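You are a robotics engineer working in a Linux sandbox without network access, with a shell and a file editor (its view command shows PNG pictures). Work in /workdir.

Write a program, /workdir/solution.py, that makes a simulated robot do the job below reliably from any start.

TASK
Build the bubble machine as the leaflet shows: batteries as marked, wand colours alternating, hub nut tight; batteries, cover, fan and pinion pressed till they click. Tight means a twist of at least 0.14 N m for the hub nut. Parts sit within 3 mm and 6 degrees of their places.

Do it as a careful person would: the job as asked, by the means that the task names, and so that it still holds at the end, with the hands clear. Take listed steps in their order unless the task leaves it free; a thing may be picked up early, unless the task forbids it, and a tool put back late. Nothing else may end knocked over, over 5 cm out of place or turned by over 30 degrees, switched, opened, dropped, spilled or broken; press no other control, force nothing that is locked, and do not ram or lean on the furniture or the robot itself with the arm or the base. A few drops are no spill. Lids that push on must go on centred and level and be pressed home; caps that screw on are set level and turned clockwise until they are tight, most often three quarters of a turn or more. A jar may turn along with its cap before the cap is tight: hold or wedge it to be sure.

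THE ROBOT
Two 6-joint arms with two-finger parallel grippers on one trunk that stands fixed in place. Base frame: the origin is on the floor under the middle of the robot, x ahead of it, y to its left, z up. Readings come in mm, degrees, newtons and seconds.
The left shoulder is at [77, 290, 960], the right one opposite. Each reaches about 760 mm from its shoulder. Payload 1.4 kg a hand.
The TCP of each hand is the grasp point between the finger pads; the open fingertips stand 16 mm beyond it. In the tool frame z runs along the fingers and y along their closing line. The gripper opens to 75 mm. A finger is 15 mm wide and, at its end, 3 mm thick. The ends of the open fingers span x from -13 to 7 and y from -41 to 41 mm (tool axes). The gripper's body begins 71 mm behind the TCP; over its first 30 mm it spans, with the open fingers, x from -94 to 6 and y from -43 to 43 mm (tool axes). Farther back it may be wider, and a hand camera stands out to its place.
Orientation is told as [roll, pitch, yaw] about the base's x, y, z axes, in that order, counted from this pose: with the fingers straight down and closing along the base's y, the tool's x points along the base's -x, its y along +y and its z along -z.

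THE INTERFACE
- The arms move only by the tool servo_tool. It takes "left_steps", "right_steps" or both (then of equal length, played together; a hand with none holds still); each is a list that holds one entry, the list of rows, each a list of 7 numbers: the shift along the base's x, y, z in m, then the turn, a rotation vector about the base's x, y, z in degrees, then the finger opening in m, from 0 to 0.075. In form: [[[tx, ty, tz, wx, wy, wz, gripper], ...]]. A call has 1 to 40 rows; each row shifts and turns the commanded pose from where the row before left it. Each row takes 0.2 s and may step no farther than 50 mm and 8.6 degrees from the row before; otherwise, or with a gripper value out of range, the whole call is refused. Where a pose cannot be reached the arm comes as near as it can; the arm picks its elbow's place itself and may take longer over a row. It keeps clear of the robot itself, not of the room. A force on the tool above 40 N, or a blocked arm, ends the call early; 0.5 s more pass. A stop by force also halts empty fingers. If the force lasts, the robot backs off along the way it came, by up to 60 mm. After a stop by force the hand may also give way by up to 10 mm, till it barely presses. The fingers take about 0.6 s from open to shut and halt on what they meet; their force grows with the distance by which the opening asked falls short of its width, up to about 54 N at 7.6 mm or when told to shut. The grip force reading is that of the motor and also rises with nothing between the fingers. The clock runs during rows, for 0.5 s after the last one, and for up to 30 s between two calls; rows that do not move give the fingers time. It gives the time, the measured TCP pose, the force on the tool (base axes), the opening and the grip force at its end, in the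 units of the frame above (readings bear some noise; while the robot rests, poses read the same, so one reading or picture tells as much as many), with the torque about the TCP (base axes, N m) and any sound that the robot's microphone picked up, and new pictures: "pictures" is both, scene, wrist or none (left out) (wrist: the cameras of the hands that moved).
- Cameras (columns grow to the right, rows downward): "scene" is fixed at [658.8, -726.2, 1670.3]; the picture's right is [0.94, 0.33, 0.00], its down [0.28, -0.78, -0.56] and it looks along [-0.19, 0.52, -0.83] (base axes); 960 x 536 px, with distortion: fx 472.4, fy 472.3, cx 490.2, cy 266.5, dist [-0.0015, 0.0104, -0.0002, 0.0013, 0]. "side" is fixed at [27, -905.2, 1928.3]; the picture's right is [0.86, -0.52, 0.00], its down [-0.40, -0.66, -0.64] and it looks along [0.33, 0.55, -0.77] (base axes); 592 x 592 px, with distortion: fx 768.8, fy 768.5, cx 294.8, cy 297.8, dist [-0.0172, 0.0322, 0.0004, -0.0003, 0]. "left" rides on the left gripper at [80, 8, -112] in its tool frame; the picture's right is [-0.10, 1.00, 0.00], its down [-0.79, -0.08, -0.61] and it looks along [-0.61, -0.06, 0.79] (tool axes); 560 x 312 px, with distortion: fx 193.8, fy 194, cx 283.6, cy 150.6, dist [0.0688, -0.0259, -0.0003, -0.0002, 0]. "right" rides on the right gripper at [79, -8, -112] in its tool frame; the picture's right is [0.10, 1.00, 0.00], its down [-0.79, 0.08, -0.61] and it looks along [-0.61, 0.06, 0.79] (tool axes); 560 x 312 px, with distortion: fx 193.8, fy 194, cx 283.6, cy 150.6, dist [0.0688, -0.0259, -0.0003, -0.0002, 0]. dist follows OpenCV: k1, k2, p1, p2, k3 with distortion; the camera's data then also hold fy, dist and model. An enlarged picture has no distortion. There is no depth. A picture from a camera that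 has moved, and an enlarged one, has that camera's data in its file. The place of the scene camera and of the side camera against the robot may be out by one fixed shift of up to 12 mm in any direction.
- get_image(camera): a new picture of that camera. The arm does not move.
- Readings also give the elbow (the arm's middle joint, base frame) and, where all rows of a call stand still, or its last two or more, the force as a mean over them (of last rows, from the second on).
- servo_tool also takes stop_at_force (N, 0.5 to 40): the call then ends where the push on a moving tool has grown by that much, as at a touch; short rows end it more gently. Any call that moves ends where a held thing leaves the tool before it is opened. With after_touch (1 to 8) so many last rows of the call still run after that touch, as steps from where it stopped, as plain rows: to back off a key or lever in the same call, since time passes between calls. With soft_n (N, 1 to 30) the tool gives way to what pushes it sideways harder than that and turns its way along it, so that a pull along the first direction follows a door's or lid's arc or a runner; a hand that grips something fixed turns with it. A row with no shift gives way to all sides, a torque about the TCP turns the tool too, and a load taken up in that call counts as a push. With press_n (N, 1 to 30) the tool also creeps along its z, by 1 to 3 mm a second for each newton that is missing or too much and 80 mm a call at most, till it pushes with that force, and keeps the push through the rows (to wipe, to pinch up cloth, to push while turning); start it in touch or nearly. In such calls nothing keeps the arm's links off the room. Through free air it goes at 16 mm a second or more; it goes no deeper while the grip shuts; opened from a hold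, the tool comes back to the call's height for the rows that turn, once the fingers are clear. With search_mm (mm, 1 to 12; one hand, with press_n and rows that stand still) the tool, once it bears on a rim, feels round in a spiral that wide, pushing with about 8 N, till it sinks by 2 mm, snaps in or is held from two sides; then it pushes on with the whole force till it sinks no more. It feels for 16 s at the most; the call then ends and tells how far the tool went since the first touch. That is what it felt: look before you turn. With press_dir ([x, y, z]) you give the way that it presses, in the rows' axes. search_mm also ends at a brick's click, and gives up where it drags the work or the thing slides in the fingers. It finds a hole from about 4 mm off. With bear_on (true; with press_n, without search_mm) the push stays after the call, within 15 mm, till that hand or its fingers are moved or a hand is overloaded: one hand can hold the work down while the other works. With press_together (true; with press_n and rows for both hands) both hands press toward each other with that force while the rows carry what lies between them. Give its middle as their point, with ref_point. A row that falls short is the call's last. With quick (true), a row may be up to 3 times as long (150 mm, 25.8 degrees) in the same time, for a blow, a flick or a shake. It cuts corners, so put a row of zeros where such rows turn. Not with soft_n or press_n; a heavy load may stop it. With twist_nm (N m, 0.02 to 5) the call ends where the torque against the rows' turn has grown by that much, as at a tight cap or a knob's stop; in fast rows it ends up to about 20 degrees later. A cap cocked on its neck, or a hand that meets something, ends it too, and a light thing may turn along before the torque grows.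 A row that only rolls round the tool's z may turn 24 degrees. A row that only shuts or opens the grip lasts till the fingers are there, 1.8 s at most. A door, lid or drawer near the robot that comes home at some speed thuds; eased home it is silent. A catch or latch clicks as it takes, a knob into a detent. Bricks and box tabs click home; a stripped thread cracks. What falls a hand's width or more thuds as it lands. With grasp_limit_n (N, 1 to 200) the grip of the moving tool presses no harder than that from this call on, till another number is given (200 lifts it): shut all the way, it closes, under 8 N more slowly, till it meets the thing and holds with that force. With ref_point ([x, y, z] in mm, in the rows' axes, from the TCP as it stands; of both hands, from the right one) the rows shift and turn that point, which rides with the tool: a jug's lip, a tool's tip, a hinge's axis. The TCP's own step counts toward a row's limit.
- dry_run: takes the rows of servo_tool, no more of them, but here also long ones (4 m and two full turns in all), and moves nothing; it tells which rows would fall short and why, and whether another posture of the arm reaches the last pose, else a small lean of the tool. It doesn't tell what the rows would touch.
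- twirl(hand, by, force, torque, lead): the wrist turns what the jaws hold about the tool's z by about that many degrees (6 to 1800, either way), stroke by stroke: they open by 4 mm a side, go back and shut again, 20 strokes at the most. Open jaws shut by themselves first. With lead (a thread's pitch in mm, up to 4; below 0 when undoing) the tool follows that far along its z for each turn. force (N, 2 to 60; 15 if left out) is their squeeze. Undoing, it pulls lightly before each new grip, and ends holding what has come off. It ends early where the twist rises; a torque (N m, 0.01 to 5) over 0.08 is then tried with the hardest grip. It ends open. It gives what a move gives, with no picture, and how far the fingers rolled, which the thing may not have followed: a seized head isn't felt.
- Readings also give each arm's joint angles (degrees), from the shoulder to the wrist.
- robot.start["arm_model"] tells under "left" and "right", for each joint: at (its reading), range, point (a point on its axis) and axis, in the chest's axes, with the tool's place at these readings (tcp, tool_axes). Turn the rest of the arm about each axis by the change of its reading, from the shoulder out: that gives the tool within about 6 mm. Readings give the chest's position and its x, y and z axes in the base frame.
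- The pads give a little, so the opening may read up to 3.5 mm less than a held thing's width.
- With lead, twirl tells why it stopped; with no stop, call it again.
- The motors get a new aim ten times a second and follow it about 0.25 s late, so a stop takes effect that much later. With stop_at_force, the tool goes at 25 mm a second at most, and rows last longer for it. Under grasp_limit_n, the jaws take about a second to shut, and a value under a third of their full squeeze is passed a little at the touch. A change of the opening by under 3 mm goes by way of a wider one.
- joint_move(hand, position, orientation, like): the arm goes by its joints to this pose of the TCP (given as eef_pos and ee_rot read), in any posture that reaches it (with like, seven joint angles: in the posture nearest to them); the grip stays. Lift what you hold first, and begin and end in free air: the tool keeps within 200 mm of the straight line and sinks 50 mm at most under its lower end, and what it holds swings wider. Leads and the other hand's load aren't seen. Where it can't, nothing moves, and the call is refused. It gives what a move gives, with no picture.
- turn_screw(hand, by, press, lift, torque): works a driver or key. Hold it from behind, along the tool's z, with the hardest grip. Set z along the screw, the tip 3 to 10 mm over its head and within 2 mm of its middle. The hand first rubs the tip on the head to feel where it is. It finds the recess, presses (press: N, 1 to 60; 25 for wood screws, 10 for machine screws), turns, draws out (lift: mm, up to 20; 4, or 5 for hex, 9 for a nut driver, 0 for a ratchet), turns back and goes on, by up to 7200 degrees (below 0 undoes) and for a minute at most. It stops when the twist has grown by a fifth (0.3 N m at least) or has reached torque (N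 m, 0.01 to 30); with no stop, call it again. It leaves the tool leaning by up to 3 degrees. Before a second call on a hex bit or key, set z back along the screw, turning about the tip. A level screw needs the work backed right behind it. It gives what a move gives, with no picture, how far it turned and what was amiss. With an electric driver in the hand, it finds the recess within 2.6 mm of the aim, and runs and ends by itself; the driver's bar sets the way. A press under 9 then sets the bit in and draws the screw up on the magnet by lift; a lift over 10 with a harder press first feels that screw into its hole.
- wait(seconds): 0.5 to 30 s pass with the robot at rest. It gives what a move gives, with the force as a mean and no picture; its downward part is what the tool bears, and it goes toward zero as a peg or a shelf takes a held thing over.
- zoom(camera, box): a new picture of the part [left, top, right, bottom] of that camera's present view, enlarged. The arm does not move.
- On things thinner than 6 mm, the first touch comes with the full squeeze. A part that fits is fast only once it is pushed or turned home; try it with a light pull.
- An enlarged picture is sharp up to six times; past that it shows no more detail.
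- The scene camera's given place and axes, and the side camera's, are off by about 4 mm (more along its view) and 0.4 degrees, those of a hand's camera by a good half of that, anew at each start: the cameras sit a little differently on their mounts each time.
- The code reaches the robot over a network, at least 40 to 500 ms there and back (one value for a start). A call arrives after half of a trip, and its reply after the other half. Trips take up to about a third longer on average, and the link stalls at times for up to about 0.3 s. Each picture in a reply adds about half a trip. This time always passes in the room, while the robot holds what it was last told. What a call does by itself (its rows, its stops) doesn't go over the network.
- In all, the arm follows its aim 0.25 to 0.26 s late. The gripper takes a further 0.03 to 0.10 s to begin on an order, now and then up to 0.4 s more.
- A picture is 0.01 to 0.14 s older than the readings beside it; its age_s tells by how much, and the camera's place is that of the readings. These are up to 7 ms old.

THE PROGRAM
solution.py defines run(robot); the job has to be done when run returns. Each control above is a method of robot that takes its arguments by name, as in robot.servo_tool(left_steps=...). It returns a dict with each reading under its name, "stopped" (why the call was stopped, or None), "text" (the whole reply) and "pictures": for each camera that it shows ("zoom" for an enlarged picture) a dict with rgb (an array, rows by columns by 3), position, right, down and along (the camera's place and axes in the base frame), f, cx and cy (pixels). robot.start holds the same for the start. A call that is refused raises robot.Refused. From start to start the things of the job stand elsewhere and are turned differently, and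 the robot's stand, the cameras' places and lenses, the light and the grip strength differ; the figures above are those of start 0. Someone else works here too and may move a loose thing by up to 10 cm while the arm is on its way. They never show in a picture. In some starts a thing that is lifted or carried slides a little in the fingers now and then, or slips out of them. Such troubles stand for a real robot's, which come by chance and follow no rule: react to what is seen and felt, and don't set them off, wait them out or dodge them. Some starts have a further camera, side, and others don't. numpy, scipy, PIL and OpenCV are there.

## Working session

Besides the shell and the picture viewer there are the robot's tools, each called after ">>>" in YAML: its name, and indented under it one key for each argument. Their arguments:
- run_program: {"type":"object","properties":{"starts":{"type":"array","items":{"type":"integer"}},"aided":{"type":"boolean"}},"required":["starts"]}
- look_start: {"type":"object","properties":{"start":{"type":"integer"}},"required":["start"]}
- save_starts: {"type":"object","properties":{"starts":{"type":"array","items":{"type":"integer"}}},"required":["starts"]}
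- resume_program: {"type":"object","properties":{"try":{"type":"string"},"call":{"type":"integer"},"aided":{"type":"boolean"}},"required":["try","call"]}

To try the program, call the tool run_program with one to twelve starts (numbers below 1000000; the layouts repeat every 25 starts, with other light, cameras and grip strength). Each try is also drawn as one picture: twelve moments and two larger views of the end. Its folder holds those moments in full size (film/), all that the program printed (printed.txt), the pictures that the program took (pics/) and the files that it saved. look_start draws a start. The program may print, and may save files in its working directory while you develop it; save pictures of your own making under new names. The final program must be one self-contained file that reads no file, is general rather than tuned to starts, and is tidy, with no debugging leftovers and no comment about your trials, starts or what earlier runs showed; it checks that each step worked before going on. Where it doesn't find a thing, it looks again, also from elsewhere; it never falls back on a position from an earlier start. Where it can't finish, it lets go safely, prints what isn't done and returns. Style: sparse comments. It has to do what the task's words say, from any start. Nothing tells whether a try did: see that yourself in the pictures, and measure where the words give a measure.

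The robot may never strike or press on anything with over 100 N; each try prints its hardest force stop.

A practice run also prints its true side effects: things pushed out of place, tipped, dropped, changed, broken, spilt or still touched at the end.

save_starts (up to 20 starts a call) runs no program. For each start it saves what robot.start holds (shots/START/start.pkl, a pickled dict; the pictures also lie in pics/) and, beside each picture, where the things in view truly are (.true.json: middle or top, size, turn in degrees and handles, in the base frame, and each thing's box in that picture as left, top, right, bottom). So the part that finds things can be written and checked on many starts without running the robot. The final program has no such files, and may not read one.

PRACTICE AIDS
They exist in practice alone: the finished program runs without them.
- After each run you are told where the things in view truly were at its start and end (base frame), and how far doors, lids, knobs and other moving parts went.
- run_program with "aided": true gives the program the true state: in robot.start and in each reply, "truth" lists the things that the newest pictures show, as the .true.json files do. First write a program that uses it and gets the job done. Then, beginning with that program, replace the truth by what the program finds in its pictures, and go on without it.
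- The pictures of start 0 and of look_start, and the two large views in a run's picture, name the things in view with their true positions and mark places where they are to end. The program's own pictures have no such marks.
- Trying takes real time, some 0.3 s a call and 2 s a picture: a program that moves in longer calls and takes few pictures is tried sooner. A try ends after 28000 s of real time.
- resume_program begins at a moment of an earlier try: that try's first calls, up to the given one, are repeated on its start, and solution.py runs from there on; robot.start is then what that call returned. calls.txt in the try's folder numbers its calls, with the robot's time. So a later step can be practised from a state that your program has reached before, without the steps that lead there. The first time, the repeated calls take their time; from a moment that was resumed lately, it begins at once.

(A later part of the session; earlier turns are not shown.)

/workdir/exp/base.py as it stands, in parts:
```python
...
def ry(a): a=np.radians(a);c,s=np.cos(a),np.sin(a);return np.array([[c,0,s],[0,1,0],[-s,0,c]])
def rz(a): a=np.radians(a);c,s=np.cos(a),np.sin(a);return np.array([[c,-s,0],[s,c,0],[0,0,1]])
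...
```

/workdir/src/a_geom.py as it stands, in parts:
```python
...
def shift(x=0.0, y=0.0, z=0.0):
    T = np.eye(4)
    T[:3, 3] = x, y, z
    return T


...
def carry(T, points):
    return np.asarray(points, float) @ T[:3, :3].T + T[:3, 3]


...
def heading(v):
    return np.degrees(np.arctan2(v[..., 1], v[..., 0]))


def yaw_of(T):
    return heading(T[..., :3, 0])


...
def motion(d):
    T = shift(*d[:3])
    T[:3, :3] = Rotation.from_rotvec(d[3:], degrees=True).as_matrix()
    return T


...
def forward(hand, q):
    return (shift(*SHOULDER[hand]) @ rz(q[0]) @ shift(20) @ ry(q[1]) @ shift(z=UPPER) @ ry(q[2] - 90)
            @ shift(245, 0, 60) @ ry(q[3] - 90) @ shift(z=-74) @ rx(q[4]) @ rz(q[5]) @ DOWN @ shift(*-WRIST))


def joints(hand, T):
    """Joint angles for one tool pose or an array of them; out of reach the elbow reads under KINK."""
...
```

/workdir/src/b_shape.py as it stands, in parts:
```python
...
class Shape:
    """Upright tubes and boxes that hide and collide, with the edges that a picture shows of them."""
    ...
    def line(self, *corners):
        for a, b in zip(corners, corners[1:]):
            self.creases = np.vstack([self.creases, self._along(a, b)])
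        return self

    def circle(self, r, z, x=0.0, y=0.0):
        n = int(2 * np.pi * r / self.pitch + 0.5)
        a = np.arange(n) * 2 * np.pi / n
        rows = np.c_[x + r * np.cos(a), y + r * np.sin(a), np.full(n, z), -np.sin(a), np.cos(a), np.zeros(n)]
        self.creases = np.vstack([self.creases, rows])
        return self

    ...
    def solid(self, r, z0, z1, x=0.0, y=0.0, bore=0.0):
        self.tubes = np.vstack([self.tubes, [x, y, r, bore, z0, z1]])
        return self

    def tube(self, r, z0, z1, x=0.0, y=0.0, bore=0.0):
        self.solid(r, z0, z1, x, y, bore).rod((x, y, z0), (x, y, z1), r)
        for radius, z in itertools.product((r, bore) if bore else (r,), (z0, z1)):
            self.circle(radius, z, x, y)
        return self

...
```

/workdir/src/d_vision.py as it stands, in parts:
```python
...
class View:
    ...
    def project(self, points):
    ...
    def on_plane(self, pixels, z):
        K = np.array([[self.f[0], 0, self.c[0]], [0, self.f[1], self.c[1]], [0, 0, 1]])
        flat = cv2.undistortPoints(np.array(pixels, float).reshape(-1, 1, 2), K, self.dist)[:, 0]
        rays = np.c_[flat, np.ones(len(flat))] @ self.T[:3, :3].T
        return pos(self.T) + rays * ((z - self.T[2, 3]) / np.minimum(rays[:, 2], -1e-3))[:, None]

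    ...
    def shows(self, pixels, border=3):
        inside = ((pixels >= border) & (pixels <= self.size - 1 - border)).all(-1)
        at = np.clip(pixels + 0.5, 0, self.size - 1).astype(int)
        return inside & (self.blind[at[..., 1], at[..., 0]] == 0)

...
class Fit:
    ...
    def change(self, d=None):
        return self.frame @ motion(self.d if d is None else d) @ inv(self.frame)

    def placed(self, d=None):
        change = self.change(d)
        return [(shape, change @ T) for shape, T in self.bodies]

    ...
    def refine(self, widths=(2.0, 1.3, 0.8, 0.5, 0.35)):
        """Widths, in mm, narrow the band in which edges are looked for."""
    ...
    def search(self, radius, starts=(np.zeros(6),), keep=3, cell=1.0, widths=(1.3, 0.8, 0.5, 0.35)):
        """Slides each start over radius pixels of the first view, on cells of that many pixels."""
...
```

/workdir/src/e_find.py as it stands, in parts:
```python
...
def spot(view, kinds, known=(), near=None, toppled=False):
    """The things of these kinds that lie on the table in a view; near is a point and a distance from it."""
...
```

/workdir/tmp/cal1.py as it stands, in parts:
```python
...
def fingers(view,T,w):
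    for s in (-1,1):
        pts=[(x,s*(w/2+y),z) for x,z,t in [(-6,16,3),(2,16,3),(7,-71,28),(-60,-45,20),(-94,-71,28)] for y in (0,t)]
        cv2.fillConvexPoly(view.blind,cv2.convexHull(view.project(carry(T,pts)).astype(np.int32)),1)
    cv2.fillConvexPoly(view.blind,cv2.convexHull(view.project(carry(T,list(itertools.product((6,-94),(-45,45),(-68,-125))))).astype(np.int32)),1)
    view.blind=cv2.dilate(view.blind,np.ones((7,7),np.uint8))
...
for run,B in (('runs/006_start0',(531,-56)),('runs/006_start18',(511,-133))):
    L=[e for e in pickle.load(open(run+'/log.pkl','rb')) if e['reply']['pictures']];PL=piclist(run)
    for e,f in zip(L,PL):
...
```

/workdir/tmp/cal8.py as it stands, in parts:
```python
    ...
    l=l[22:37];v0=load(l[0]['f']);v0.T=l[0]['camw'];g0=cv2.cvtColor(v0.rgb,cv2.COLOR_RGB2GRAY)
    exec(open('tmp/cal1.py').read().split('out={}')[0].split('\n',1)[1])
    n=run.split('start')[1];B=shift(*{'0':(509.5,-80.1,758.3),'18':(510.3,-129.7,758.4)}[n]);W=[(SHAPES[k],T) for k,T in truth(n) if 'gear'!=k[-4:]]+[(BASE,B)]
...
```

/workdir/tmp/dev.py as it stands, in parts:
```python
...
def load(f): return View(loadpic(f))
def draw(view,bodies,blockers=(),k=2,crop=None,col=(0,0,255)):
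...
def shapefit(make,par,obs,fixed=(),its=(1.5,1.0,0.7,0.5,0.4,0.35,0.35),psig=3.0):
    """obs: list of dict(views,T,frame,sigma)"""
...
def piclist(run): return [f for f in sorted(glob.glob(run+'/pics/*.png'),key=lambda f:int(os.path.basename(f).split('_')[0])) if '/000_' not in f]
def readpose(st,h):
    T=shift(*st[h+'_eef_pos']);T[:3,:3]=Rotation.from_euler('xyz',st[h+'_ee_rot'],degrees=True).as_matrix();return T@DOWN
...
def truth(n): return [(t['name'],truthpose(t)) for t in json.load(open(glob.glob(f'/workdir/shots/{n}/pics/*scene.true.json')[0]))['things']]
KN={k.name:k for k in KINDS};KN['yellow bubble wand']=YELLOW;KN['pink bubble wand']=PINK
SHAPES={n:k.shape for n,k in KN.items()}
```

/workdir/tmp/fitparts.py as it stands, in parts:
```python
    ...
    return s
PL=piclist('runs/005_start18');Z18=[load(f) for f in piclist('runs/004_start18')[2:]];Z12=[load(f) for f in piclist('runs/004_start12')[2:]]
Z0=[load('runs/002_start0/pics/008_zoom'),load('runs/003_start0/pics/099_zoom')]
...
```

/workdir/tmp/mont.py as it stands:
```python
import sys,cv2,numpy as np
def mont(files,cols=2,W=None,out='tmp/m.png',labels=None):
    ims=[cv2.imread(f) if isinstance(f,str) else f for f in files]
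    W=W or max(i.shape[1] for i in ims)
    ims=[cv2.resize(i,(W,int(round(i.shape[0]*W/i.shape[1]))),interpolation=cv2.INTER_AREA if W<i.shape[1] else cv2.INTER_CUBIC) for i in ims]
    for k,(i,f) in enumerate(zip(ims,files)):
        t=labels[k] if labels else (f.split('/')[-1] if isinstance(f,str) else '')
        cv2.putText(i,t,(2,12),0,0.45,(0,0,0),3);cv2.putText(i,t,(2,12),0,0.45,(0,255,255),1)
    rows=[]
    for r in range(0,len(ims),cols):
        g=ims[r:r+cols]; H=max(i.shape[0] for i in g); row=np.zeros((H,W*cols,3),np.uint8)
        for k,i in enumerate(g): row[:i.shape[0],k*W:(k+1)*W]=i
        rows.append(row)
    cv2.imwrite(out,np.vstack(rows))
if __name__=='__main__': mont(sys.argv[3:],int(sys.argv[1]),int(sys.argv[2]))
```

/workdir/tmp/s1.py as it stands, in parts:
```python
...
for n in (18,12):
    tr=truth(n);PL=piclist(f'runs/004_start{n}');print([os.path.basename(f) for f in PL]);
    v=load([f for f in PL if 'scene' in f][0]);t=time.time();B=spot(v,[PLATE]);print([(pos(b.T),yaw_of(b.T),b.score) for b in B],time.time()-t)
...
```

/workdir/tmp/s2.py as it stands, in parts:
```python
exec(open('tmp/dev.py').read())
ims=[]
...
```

View /workdir/tmp/m.png

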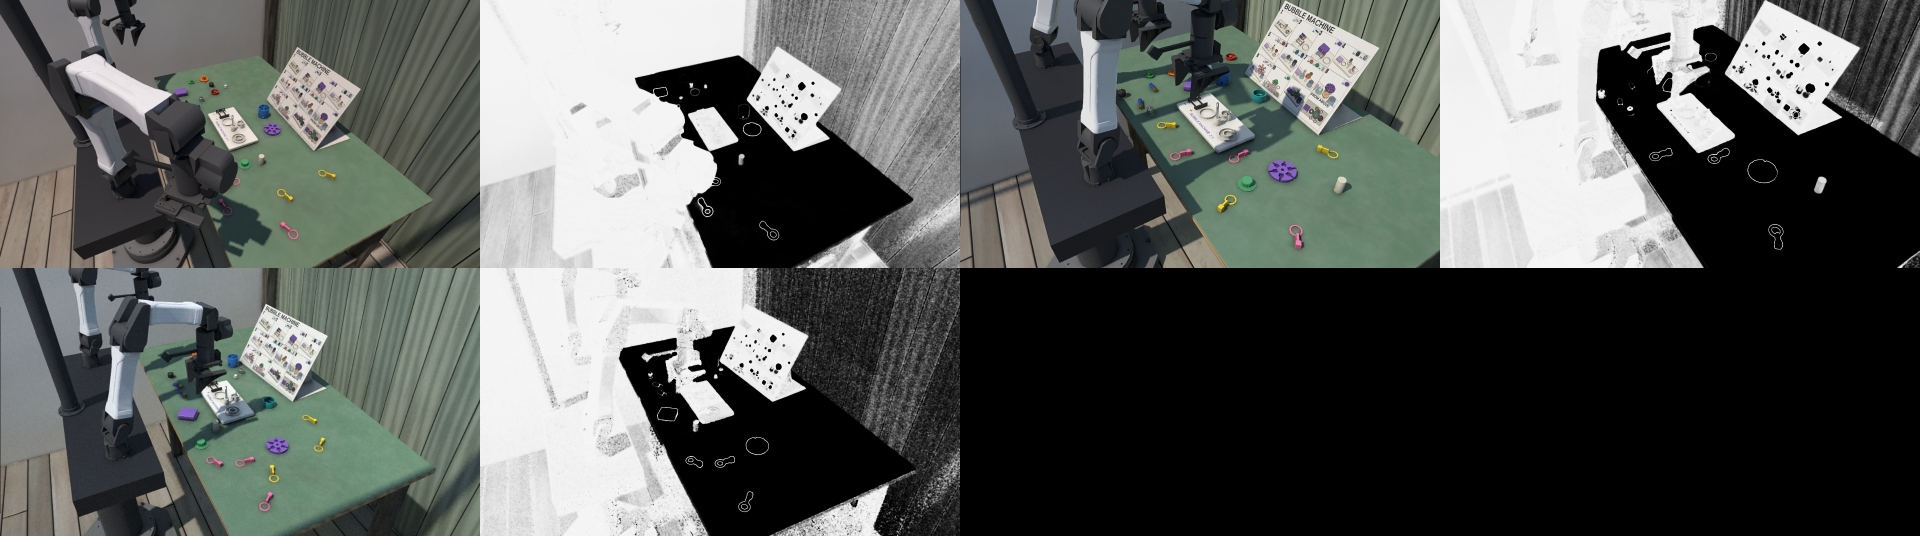

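```bash
cd /workdir; cat > tmp/g1.py <<'E'
exec(open('tmp/cal1.py').read().split('out={}')[0])
PL=piclist('runs/005_start18');L=[e for e in pickle.load(open('runs/005_start18/log.pkl','rb')) if e['reply']['pictures']]
M={'left':[1.12,1.46,3.81,0.26,0.1,0.01],'right':[-2.05,2.1,1.09,0.23,-0.03,-0.22]};O={'left':([0,0,0,.42,1.33,5.13],[-.2,.5,-1.7]),'right':([0,0,0,-5.58,.15,-2.49],[-24.3,.5,1.6])}
B=shift(510.3,-129.7,758.2);W=[(SHAPES[k],T) for k,T in truth(18) if 'gear'!=k[-4:]]+[(BASE,B)]
Z={}
for k in range(17):
    e=L[2*k];h=list(e['reply']['pictures'])[0];v=load(PL[2*k]);z=load(PL[2*k+1]);T=readpose(e['st'],h);fingers(v,T,75);C=v.T
    v.T=shift(*O[h][1])@forward(h,joints(h,T)+O[h][0])@inv(T)@C@inv(motion(np.array(M[h])))
    F=Fit([v],W,shift(*pos(T)),[5,5,5,1,1,1]).search(8,widths=(3,2,1.3,.8,.5));print(e['tag'],F.d,'%.2f'%F.score)
    z.T=inv(F.change())@v.T@inv(C)@z.T;Z[k]=z.T
pickle.dump(Z,open('tmp/z5.pkl','wb'))
ims=[]
for k,c,r in ((1,(359,218),32),(5,(521,347),22),(3,(399,348),16)):
    z=load(PL[2*k+1]);z.T=Z[k];g=np.mgrid[r:-r:600j,r:-r:600j];P=np.dstack([c[0]+g[0],c[1]+g[1],np.full((600,600),746.)])
    im=cv2.remap(z.rgb[:,:,::-1],z.project(P).astype(np.float32),None,cv2.INTER_CUBIC);ims.append((255*(im/255)**.7).astype(np.uint8))
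mont(ims,3,600)
E
python3 tmp/g1.py
```

```text
battery [-0.68 -0.29  0.08 -0.07  0.39 -0.12] 0.35
large [-2.34  0.8   0.06  0.36  0.37  0.21] 0.32
fmotor [-2.65  1.13 -0.53  0.15  0.94  0.11] 0.42
pinion [-3.83  0.41 -2.24  0.98 -0.03  0.66] 0.45
duct [-2.14  0.12 -0.77  0.18  0.67 -0.14] 0.40
small [-1.91  1.99 -3.52  0.17  0.16 -0.17] 0.51
cover [0. 0. 0. 0. 0. 0.] 0.00
holder [-0.81 -0.24 -0.99 -0.05 -0.3  -0.07] 0.39
gmotor [-2.15  2.73  2.67  0.22 -0.28  0.01] 0.49
nut [-1.49  1.88  0.88 -0.15  0.04 -0.13] 0.48
wand [-1.51  0.45 -1.29 -0.23  0.22 -0.08] 0.50
wand [-0.82  1.07 -2.41 -0.4   0.28 -0.09] 0.55
cup [ 0.43  4.36 -1.39 -0.2   0.24 -0.07] 0.59
wick [ 2.98  0.12 -3.26 -0.1   0.49  0.03] 0.54
fan [ 4.3   6.72  3.29  0.52 -0.32 -0.25] 0.56
seat [-0.22  2.04 -0.11  0.15 -0.03 -0.29] 0.55
post [-1.5   3.91  0.65  0.17 -0.11 -0.18] 0.49
```

View /workdir/tmp/m.png

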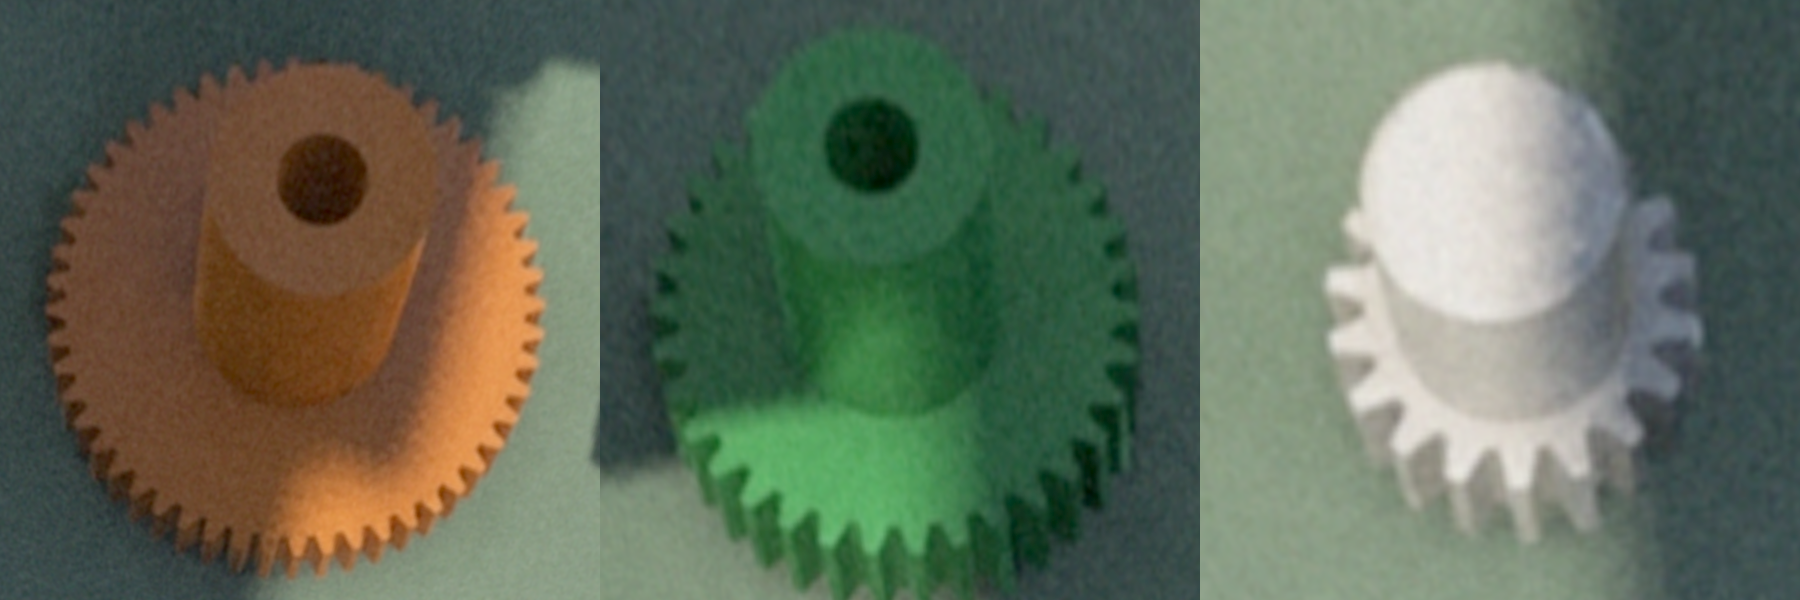

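```bash
cd /workdir; cat > tmp/models.py <<'E'
class P:
    def __init__(s,p): s.__dict__.update(p)
def motor(p):
    p=P(p);return Shape(.8).tube(p.r,p.z0,p.h-p.c).solid(p.r-p.c,0,p.h).circle(p.r-p.c,p.h).circle(p.r,p.e).tube(p.cr,p.h,p.ch).tube(p.sr,p.ch,p.H-p.sc).circle(p.sr-p.sc,p.H)
def gear(p):
    p=P(p);s=Shape(.5).tube(p.hr,p.h,p.H,bore=p.b).solid(p.root+.5,0,p.h)
    for k in range(int(p.n)):
        T=rz(k*360/p.n);o=[(p.root,-p.wr),(p.tip,-p.wt),(p.tip,p.wt),(p.root,p.wr)]
        for z in (0,p.h): s.line(*carry(T,[(x,y,z) for x,y in o]))
    return s
def duct(p):
    p=P(p);s=Shape().tube(p.r,p.z0,p.z1).circle(p.b,p.H).circle(p.o,p.H)
    for r in (p.g1,p.g2,p.g3): s.circle(r-p.w,p.H).circle(r+p.w,p.H)
    return s
def cup(p):
    p=P(p);return Shape().tube(p.r,p.z0,p.H,bore=p.b).solid(p.r-2,0,p.fl).tube(p.sr,p.fl,p.sh,bore=p.sb)
def wick(p):
    p=P(p);return Shape(.8).tube(p.r,p.c0,p.H-p.c).circle(p.r-p.c,p.H).solid(p.r-p.c,0,p.H)
def fan(p):
    p=P(p);return Shape().tube(p.r,0,p.h,bore=p.b).solid(p.b,0,p.h-2).circle(p.hr,p.H)
def nut(p):
    p=P(p);return Shape().tube(p.r,0,p.h).solid(p.kr+.5,p.h,p.H-1).circle(p.kr,p.H)
def cover(p):
    p=P(p);return Shape().box((-p.a,-p.b,0),(p.a,p.b,p.H),p.rd)
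def battery(p):
    p=P(p);return Shape(.8).tube(p.r,-p.z1,p.z1).circle(p.r,p.zc).tube(p.nr,p.z1+.5,p.z2)
def wand(p):
    p=P(p);return Shape(.8).box((-p.a,-p.a,0),(p.a,p.a,p.H)).box((p.a,-p.w,0),(p.L,p.w,p.sh)).solid(15,0,p.rh,p.cx,0,p.ri).circle(p.ri,0,p.cx).circle(p.ri,p.rh,p.cx)
def hub(p):
    p=P(p);s=Shape().tube(p.r,0,p.H)
    for k in range(6):
        s.line(*carry(rz(60*k),[(x,y,p.H) for x,y in [(37.8,-p.c),(p.b,-p.c),(p.b,-p.w),(p.a,-p.w),(p.a,p.w),(p.b,p.w),(p.b,p.c),(37.8,p.c)]]))
        s.line(*carry(rz(60*k),[(p.h,-p.h*.577,p.H),(p.h,p.h*.577,p.H)]))
    return s
MODELS={
'gear motor':(motor,dict(r=14,z0=1,h=24,c=.8,e=3,cr=4,ch=26,sr=2,sc=.6,H=36),['H']),
'fan motor':(motor,dict(r=12,z0=1,h=22,c=.8,e=3,cr=4,ch=24,sr=2,sc=.6,H=34),['H']),
'large gear':(gear,dict(n=52,tip=27,root=24.8,wr=1.1,wt=.4,h=6,hr=11,H=26,b=4.4),['n']),
'small gear':(gear,dict(n=34,tip=18,root=15.8,wr=1.1,wt=.4,h=6,hr=8,H=18,b=3.3),['n']),
'pinion':(gear,dict(n=18,tip=10,root=7.8,wr=1.,wt=.4,h=6,hr=6.5,H=16,b=0),['n','b']),
'fan duct':(duct,dict(r=26.5,H=50,z0=1.5,z1=48,o=25.7,b=23.3,g1=6,g2=12,g3=18,w=.9),['H']),
'wick holder':(cup,dict(r=24,z0=1.3,H=30,b=21.3,fl=2,sr=13.5,sh=14,sb=11.7),['H']),
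'foam wick':(wick,dict(r=11,H=46,c=1.5,c0=1.5),['H']),
'fan':(fan,dict(r=22,h=12,b=20,hr=5,H=14),[]),
'hub nut':(nut,dict(r=25,h=2,kr=13.5,H=19),[]),
'cover':(cover,dict(a=32.3,b=26.9,H=23,rd=3),[]),
'battery':(battery,dict(r=7,z1=24,zc=9,nr=2.5,z2=25.5),[]),
'wand':(wand,dict(a=6,H=16,w=2.5,L=26.5,sh=14,ri=12,rh=3,cx=41),[]),
'wand hub':(hub,dict(r=38.3,H=10,c=3.1,b=27.6,a=14.4,w=6.6,h=4.5),[])}
E
cat > tmp/g2.py <<'E'
exec(open('tmp/dev.py').read());exec(open('tmp/models.py').read())
if not os.path.exists('tmp/g2.pkl'):
    O=[]
    for n in (18,12):
        V=[load(f) for f in piclist(f'runs/004_start{n}')[2:]];fs=piclist(f'runs/004_start{n}')[2:];tr=truth(n)
        W=[(SHAPES[k],T) for k,T in tr if 'gear'!=k[-4:]];off={18:(-9,-2,2.5),12:(7.5,-1.5,0)}[n]
        for v in V: v.T=shift(*-np.array(off))@v.T
        F=Fit(V,W,shift(500,-100,740),[20,20,20,1,1,1]).refine((4,3,2,2,1.3,1,.7,.7));print(F.d,F.score)
        for f,v in zip(fs,V):
            v.T=inv(F.change())@v.T;O+=[(f,v.T,t.kind.name,t.T,t.score) for t in spot(v,KINDS)]
    Z=pickle.load(open('tmp/z5.pkl','rb'));PL=piclist('runs/005_start18')
    for k in range(15):
        v=load(PL[2*k+1]);v.T=Z[k];O+=[(PL[2*k+1],v.T,t.kind.name,t.T,t.score) for t in spot(v,KINDS)]
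    pickle.dump(O,open('tmp/g2.pkl','wb'))
O=pickle.load(open('tmp/g2.pkl','rb'));ims=[]
for name,(mk,par,fx) in MODELS.items():
    if sys.argv[1:] and name not in sys.argv[1:]: continue
    obs=[]
    for f,C,k,T,s in O:
        if not (k==name or k.endswith(' wand') and name=='wand') or s<(.15 if 'n' in par else .35): continue
        v=load(f);v.T=C
        if v.shows(v.project(carry(T,KN[k].points))).mean()<.9: continue
        w='005' in f
        T=T.copy();T[:3,3]=v.on_plane(v.project(pos(T)),747 if name=='battery' else 740)[0]
        T=shift(*pos(T))@(rz(heading(T[:3,2]))@ry(90) if name=='battery' else rz(yaw_of(T)))
        sg=[15,15,.7,.3 if w else .05,.3 if w else .05,50];fr=shift(*pos(T))
        ys=[k*90/par['n'] for k in range(4)] if 'n' in par else [0]
        F=Fit([v],[(mk(par),T)],fr,sg).search(8,[np.array([0,0,0,0,0,y]) for y in ys],keep=3,widths=(.5,.3))
        obs.append(dict(views=[v],T=T,frame=fr,sigma=sg,d=F.d))
    obs=obs[-8:]
    print(name,end=' ');fits=shapefit(mk,par,obs,fixed=fx,its=(.6,.5,.4,.3,.25,.2,.2),psig=1)
    ims+=[draw(f.views[0],f.placed(),k=3,crop=1.15) for f in fits[-1:]]
mont(ims,5,400)
E
time python3 tmp/g2.py
```

```text
[ 0.41 -3.06 -3.83  0.42  0.52 -0.16] 0.6647306288708164
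[-0.74 -0.47 -6.99 -0.23  0.07  0.1 ] 0.7096419197697255
gear motor r=13.40(0.02) z0=-1.33(0.23) h=25.14(0.17) c=0.06(0.03) e=2.49(0.21) cr=3.78(0.03) ch=25.58(0.22) sr=1.64(0.04) sc=0.10(0.08) scores [0.72 0.71 0.72 0.72 0.68 0.67 0.42]
fan motor r=11.69(0.03) z0=-0.07(0.28) h=23.63(0.23) c=0.58(0.04) e=0.20(0.28) cr=4.01(0.04) ch=24.34(0.28) sr=1.37(0.05) sc=-0.10(0.10) scores [0.59 0.59 0.62 0.62 0.62 0.48]
large gear tip=26.78(0.03) root=24.79(0.98) wr=1.03(0.19) wt=0.66(0.04) h=5.49(0.11) hr=10.98(0.02) H=25.56(0.12) b=4.24(0.03) scores [0.42 0.36 0.37 0.37 0.38]
small gear tip=17.75(0.04) root=15.78(0.98) wr=1.02(0.19) wt=0.65(0.04) h=5.91(0.11) hr=7.98(0.02) H=17.95(0.12) b=3.11(0.04) scores [0.45 0.37 0.37 0.37 0.38]
pinion tip=9.97(0.06) root=7.80(0.99) wr=0.97(0.17) wt=0.65(0.07) h=5.47(0.22) hr=6.47(0.03) H=15.75(0.23) scores [0.44 0.39 0.46]
fan duct r=26.40(0.02) z0=0.95(0.30) z1=49.24(0.12) o=25.94(0.03) b=23.25(0.03) g1=5.97(0.05) g2=11.94(0.03) g3=17.93(0.02) w=0.90(0.02) scores [0.73 0.7  0.71 0.58]
wick holder r=24.01(0.02) z0=1.29(0.14) b=21.29(0.02) fl=3.28(0.25) sr=13.64(0.03) sh=14.71(0.14) sb=11.56(0.04) scores [0.82 0.83 0.79 0.78 0.78 0.68]
foam wick r=11.04(0.02) c=1.49(0.04) c0=1.64(0.16) scores [0.74 0.73 0.68 0.67 0.69 0.76]
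fan r=22.02(0.02) h=11.46(0.14) b=20.11(0.03) hr=5.03(0.06) H=13.67(0.25) scores [0.83 0.83 0.84 0.78]
hub nut r=25.03(0.01) h=0.08(0.13) kr=13.52(0.03) H=15.70(0.16) scores [0.91 0.91 0.91 0.9  0.91 0.91 0.91]
cover a=32.43(0.10) b=26.94(0.13) H=25.06(0.29) rd=3.24(0.42) scores [0.86 0.88 0.88 0.87 0.87]
battery r=7.14(0.02) z1=24.24(0.04) zc=9.61(0.09) nr=2.28(0.30) z2=25.97(0.12) scores [0.65 0.66 0.65 0.65 0.65 0.63]
wand a=5.99(0.02) H=14.97(0.14) w=2.53(0.02) L=26.41(0.08) sh=13.94(0.13) ri=11.93(0.02) rh=2.43(0.11) cx=40.94(0.05) scores [0.76 0.74 0.76 0.76 0.73 0.72 0.72 0.71]
wand hub r=38.60(0.03) H=10.49(0.23) c=3.23(0.04) b=27.61(0.08) a=14.59(0.05) w=6.79(0.04) h=4.41(0.08) scores [0.75 0.76]
real	0m56.129s
user	0m57.191s
sys	0m0.964s
```

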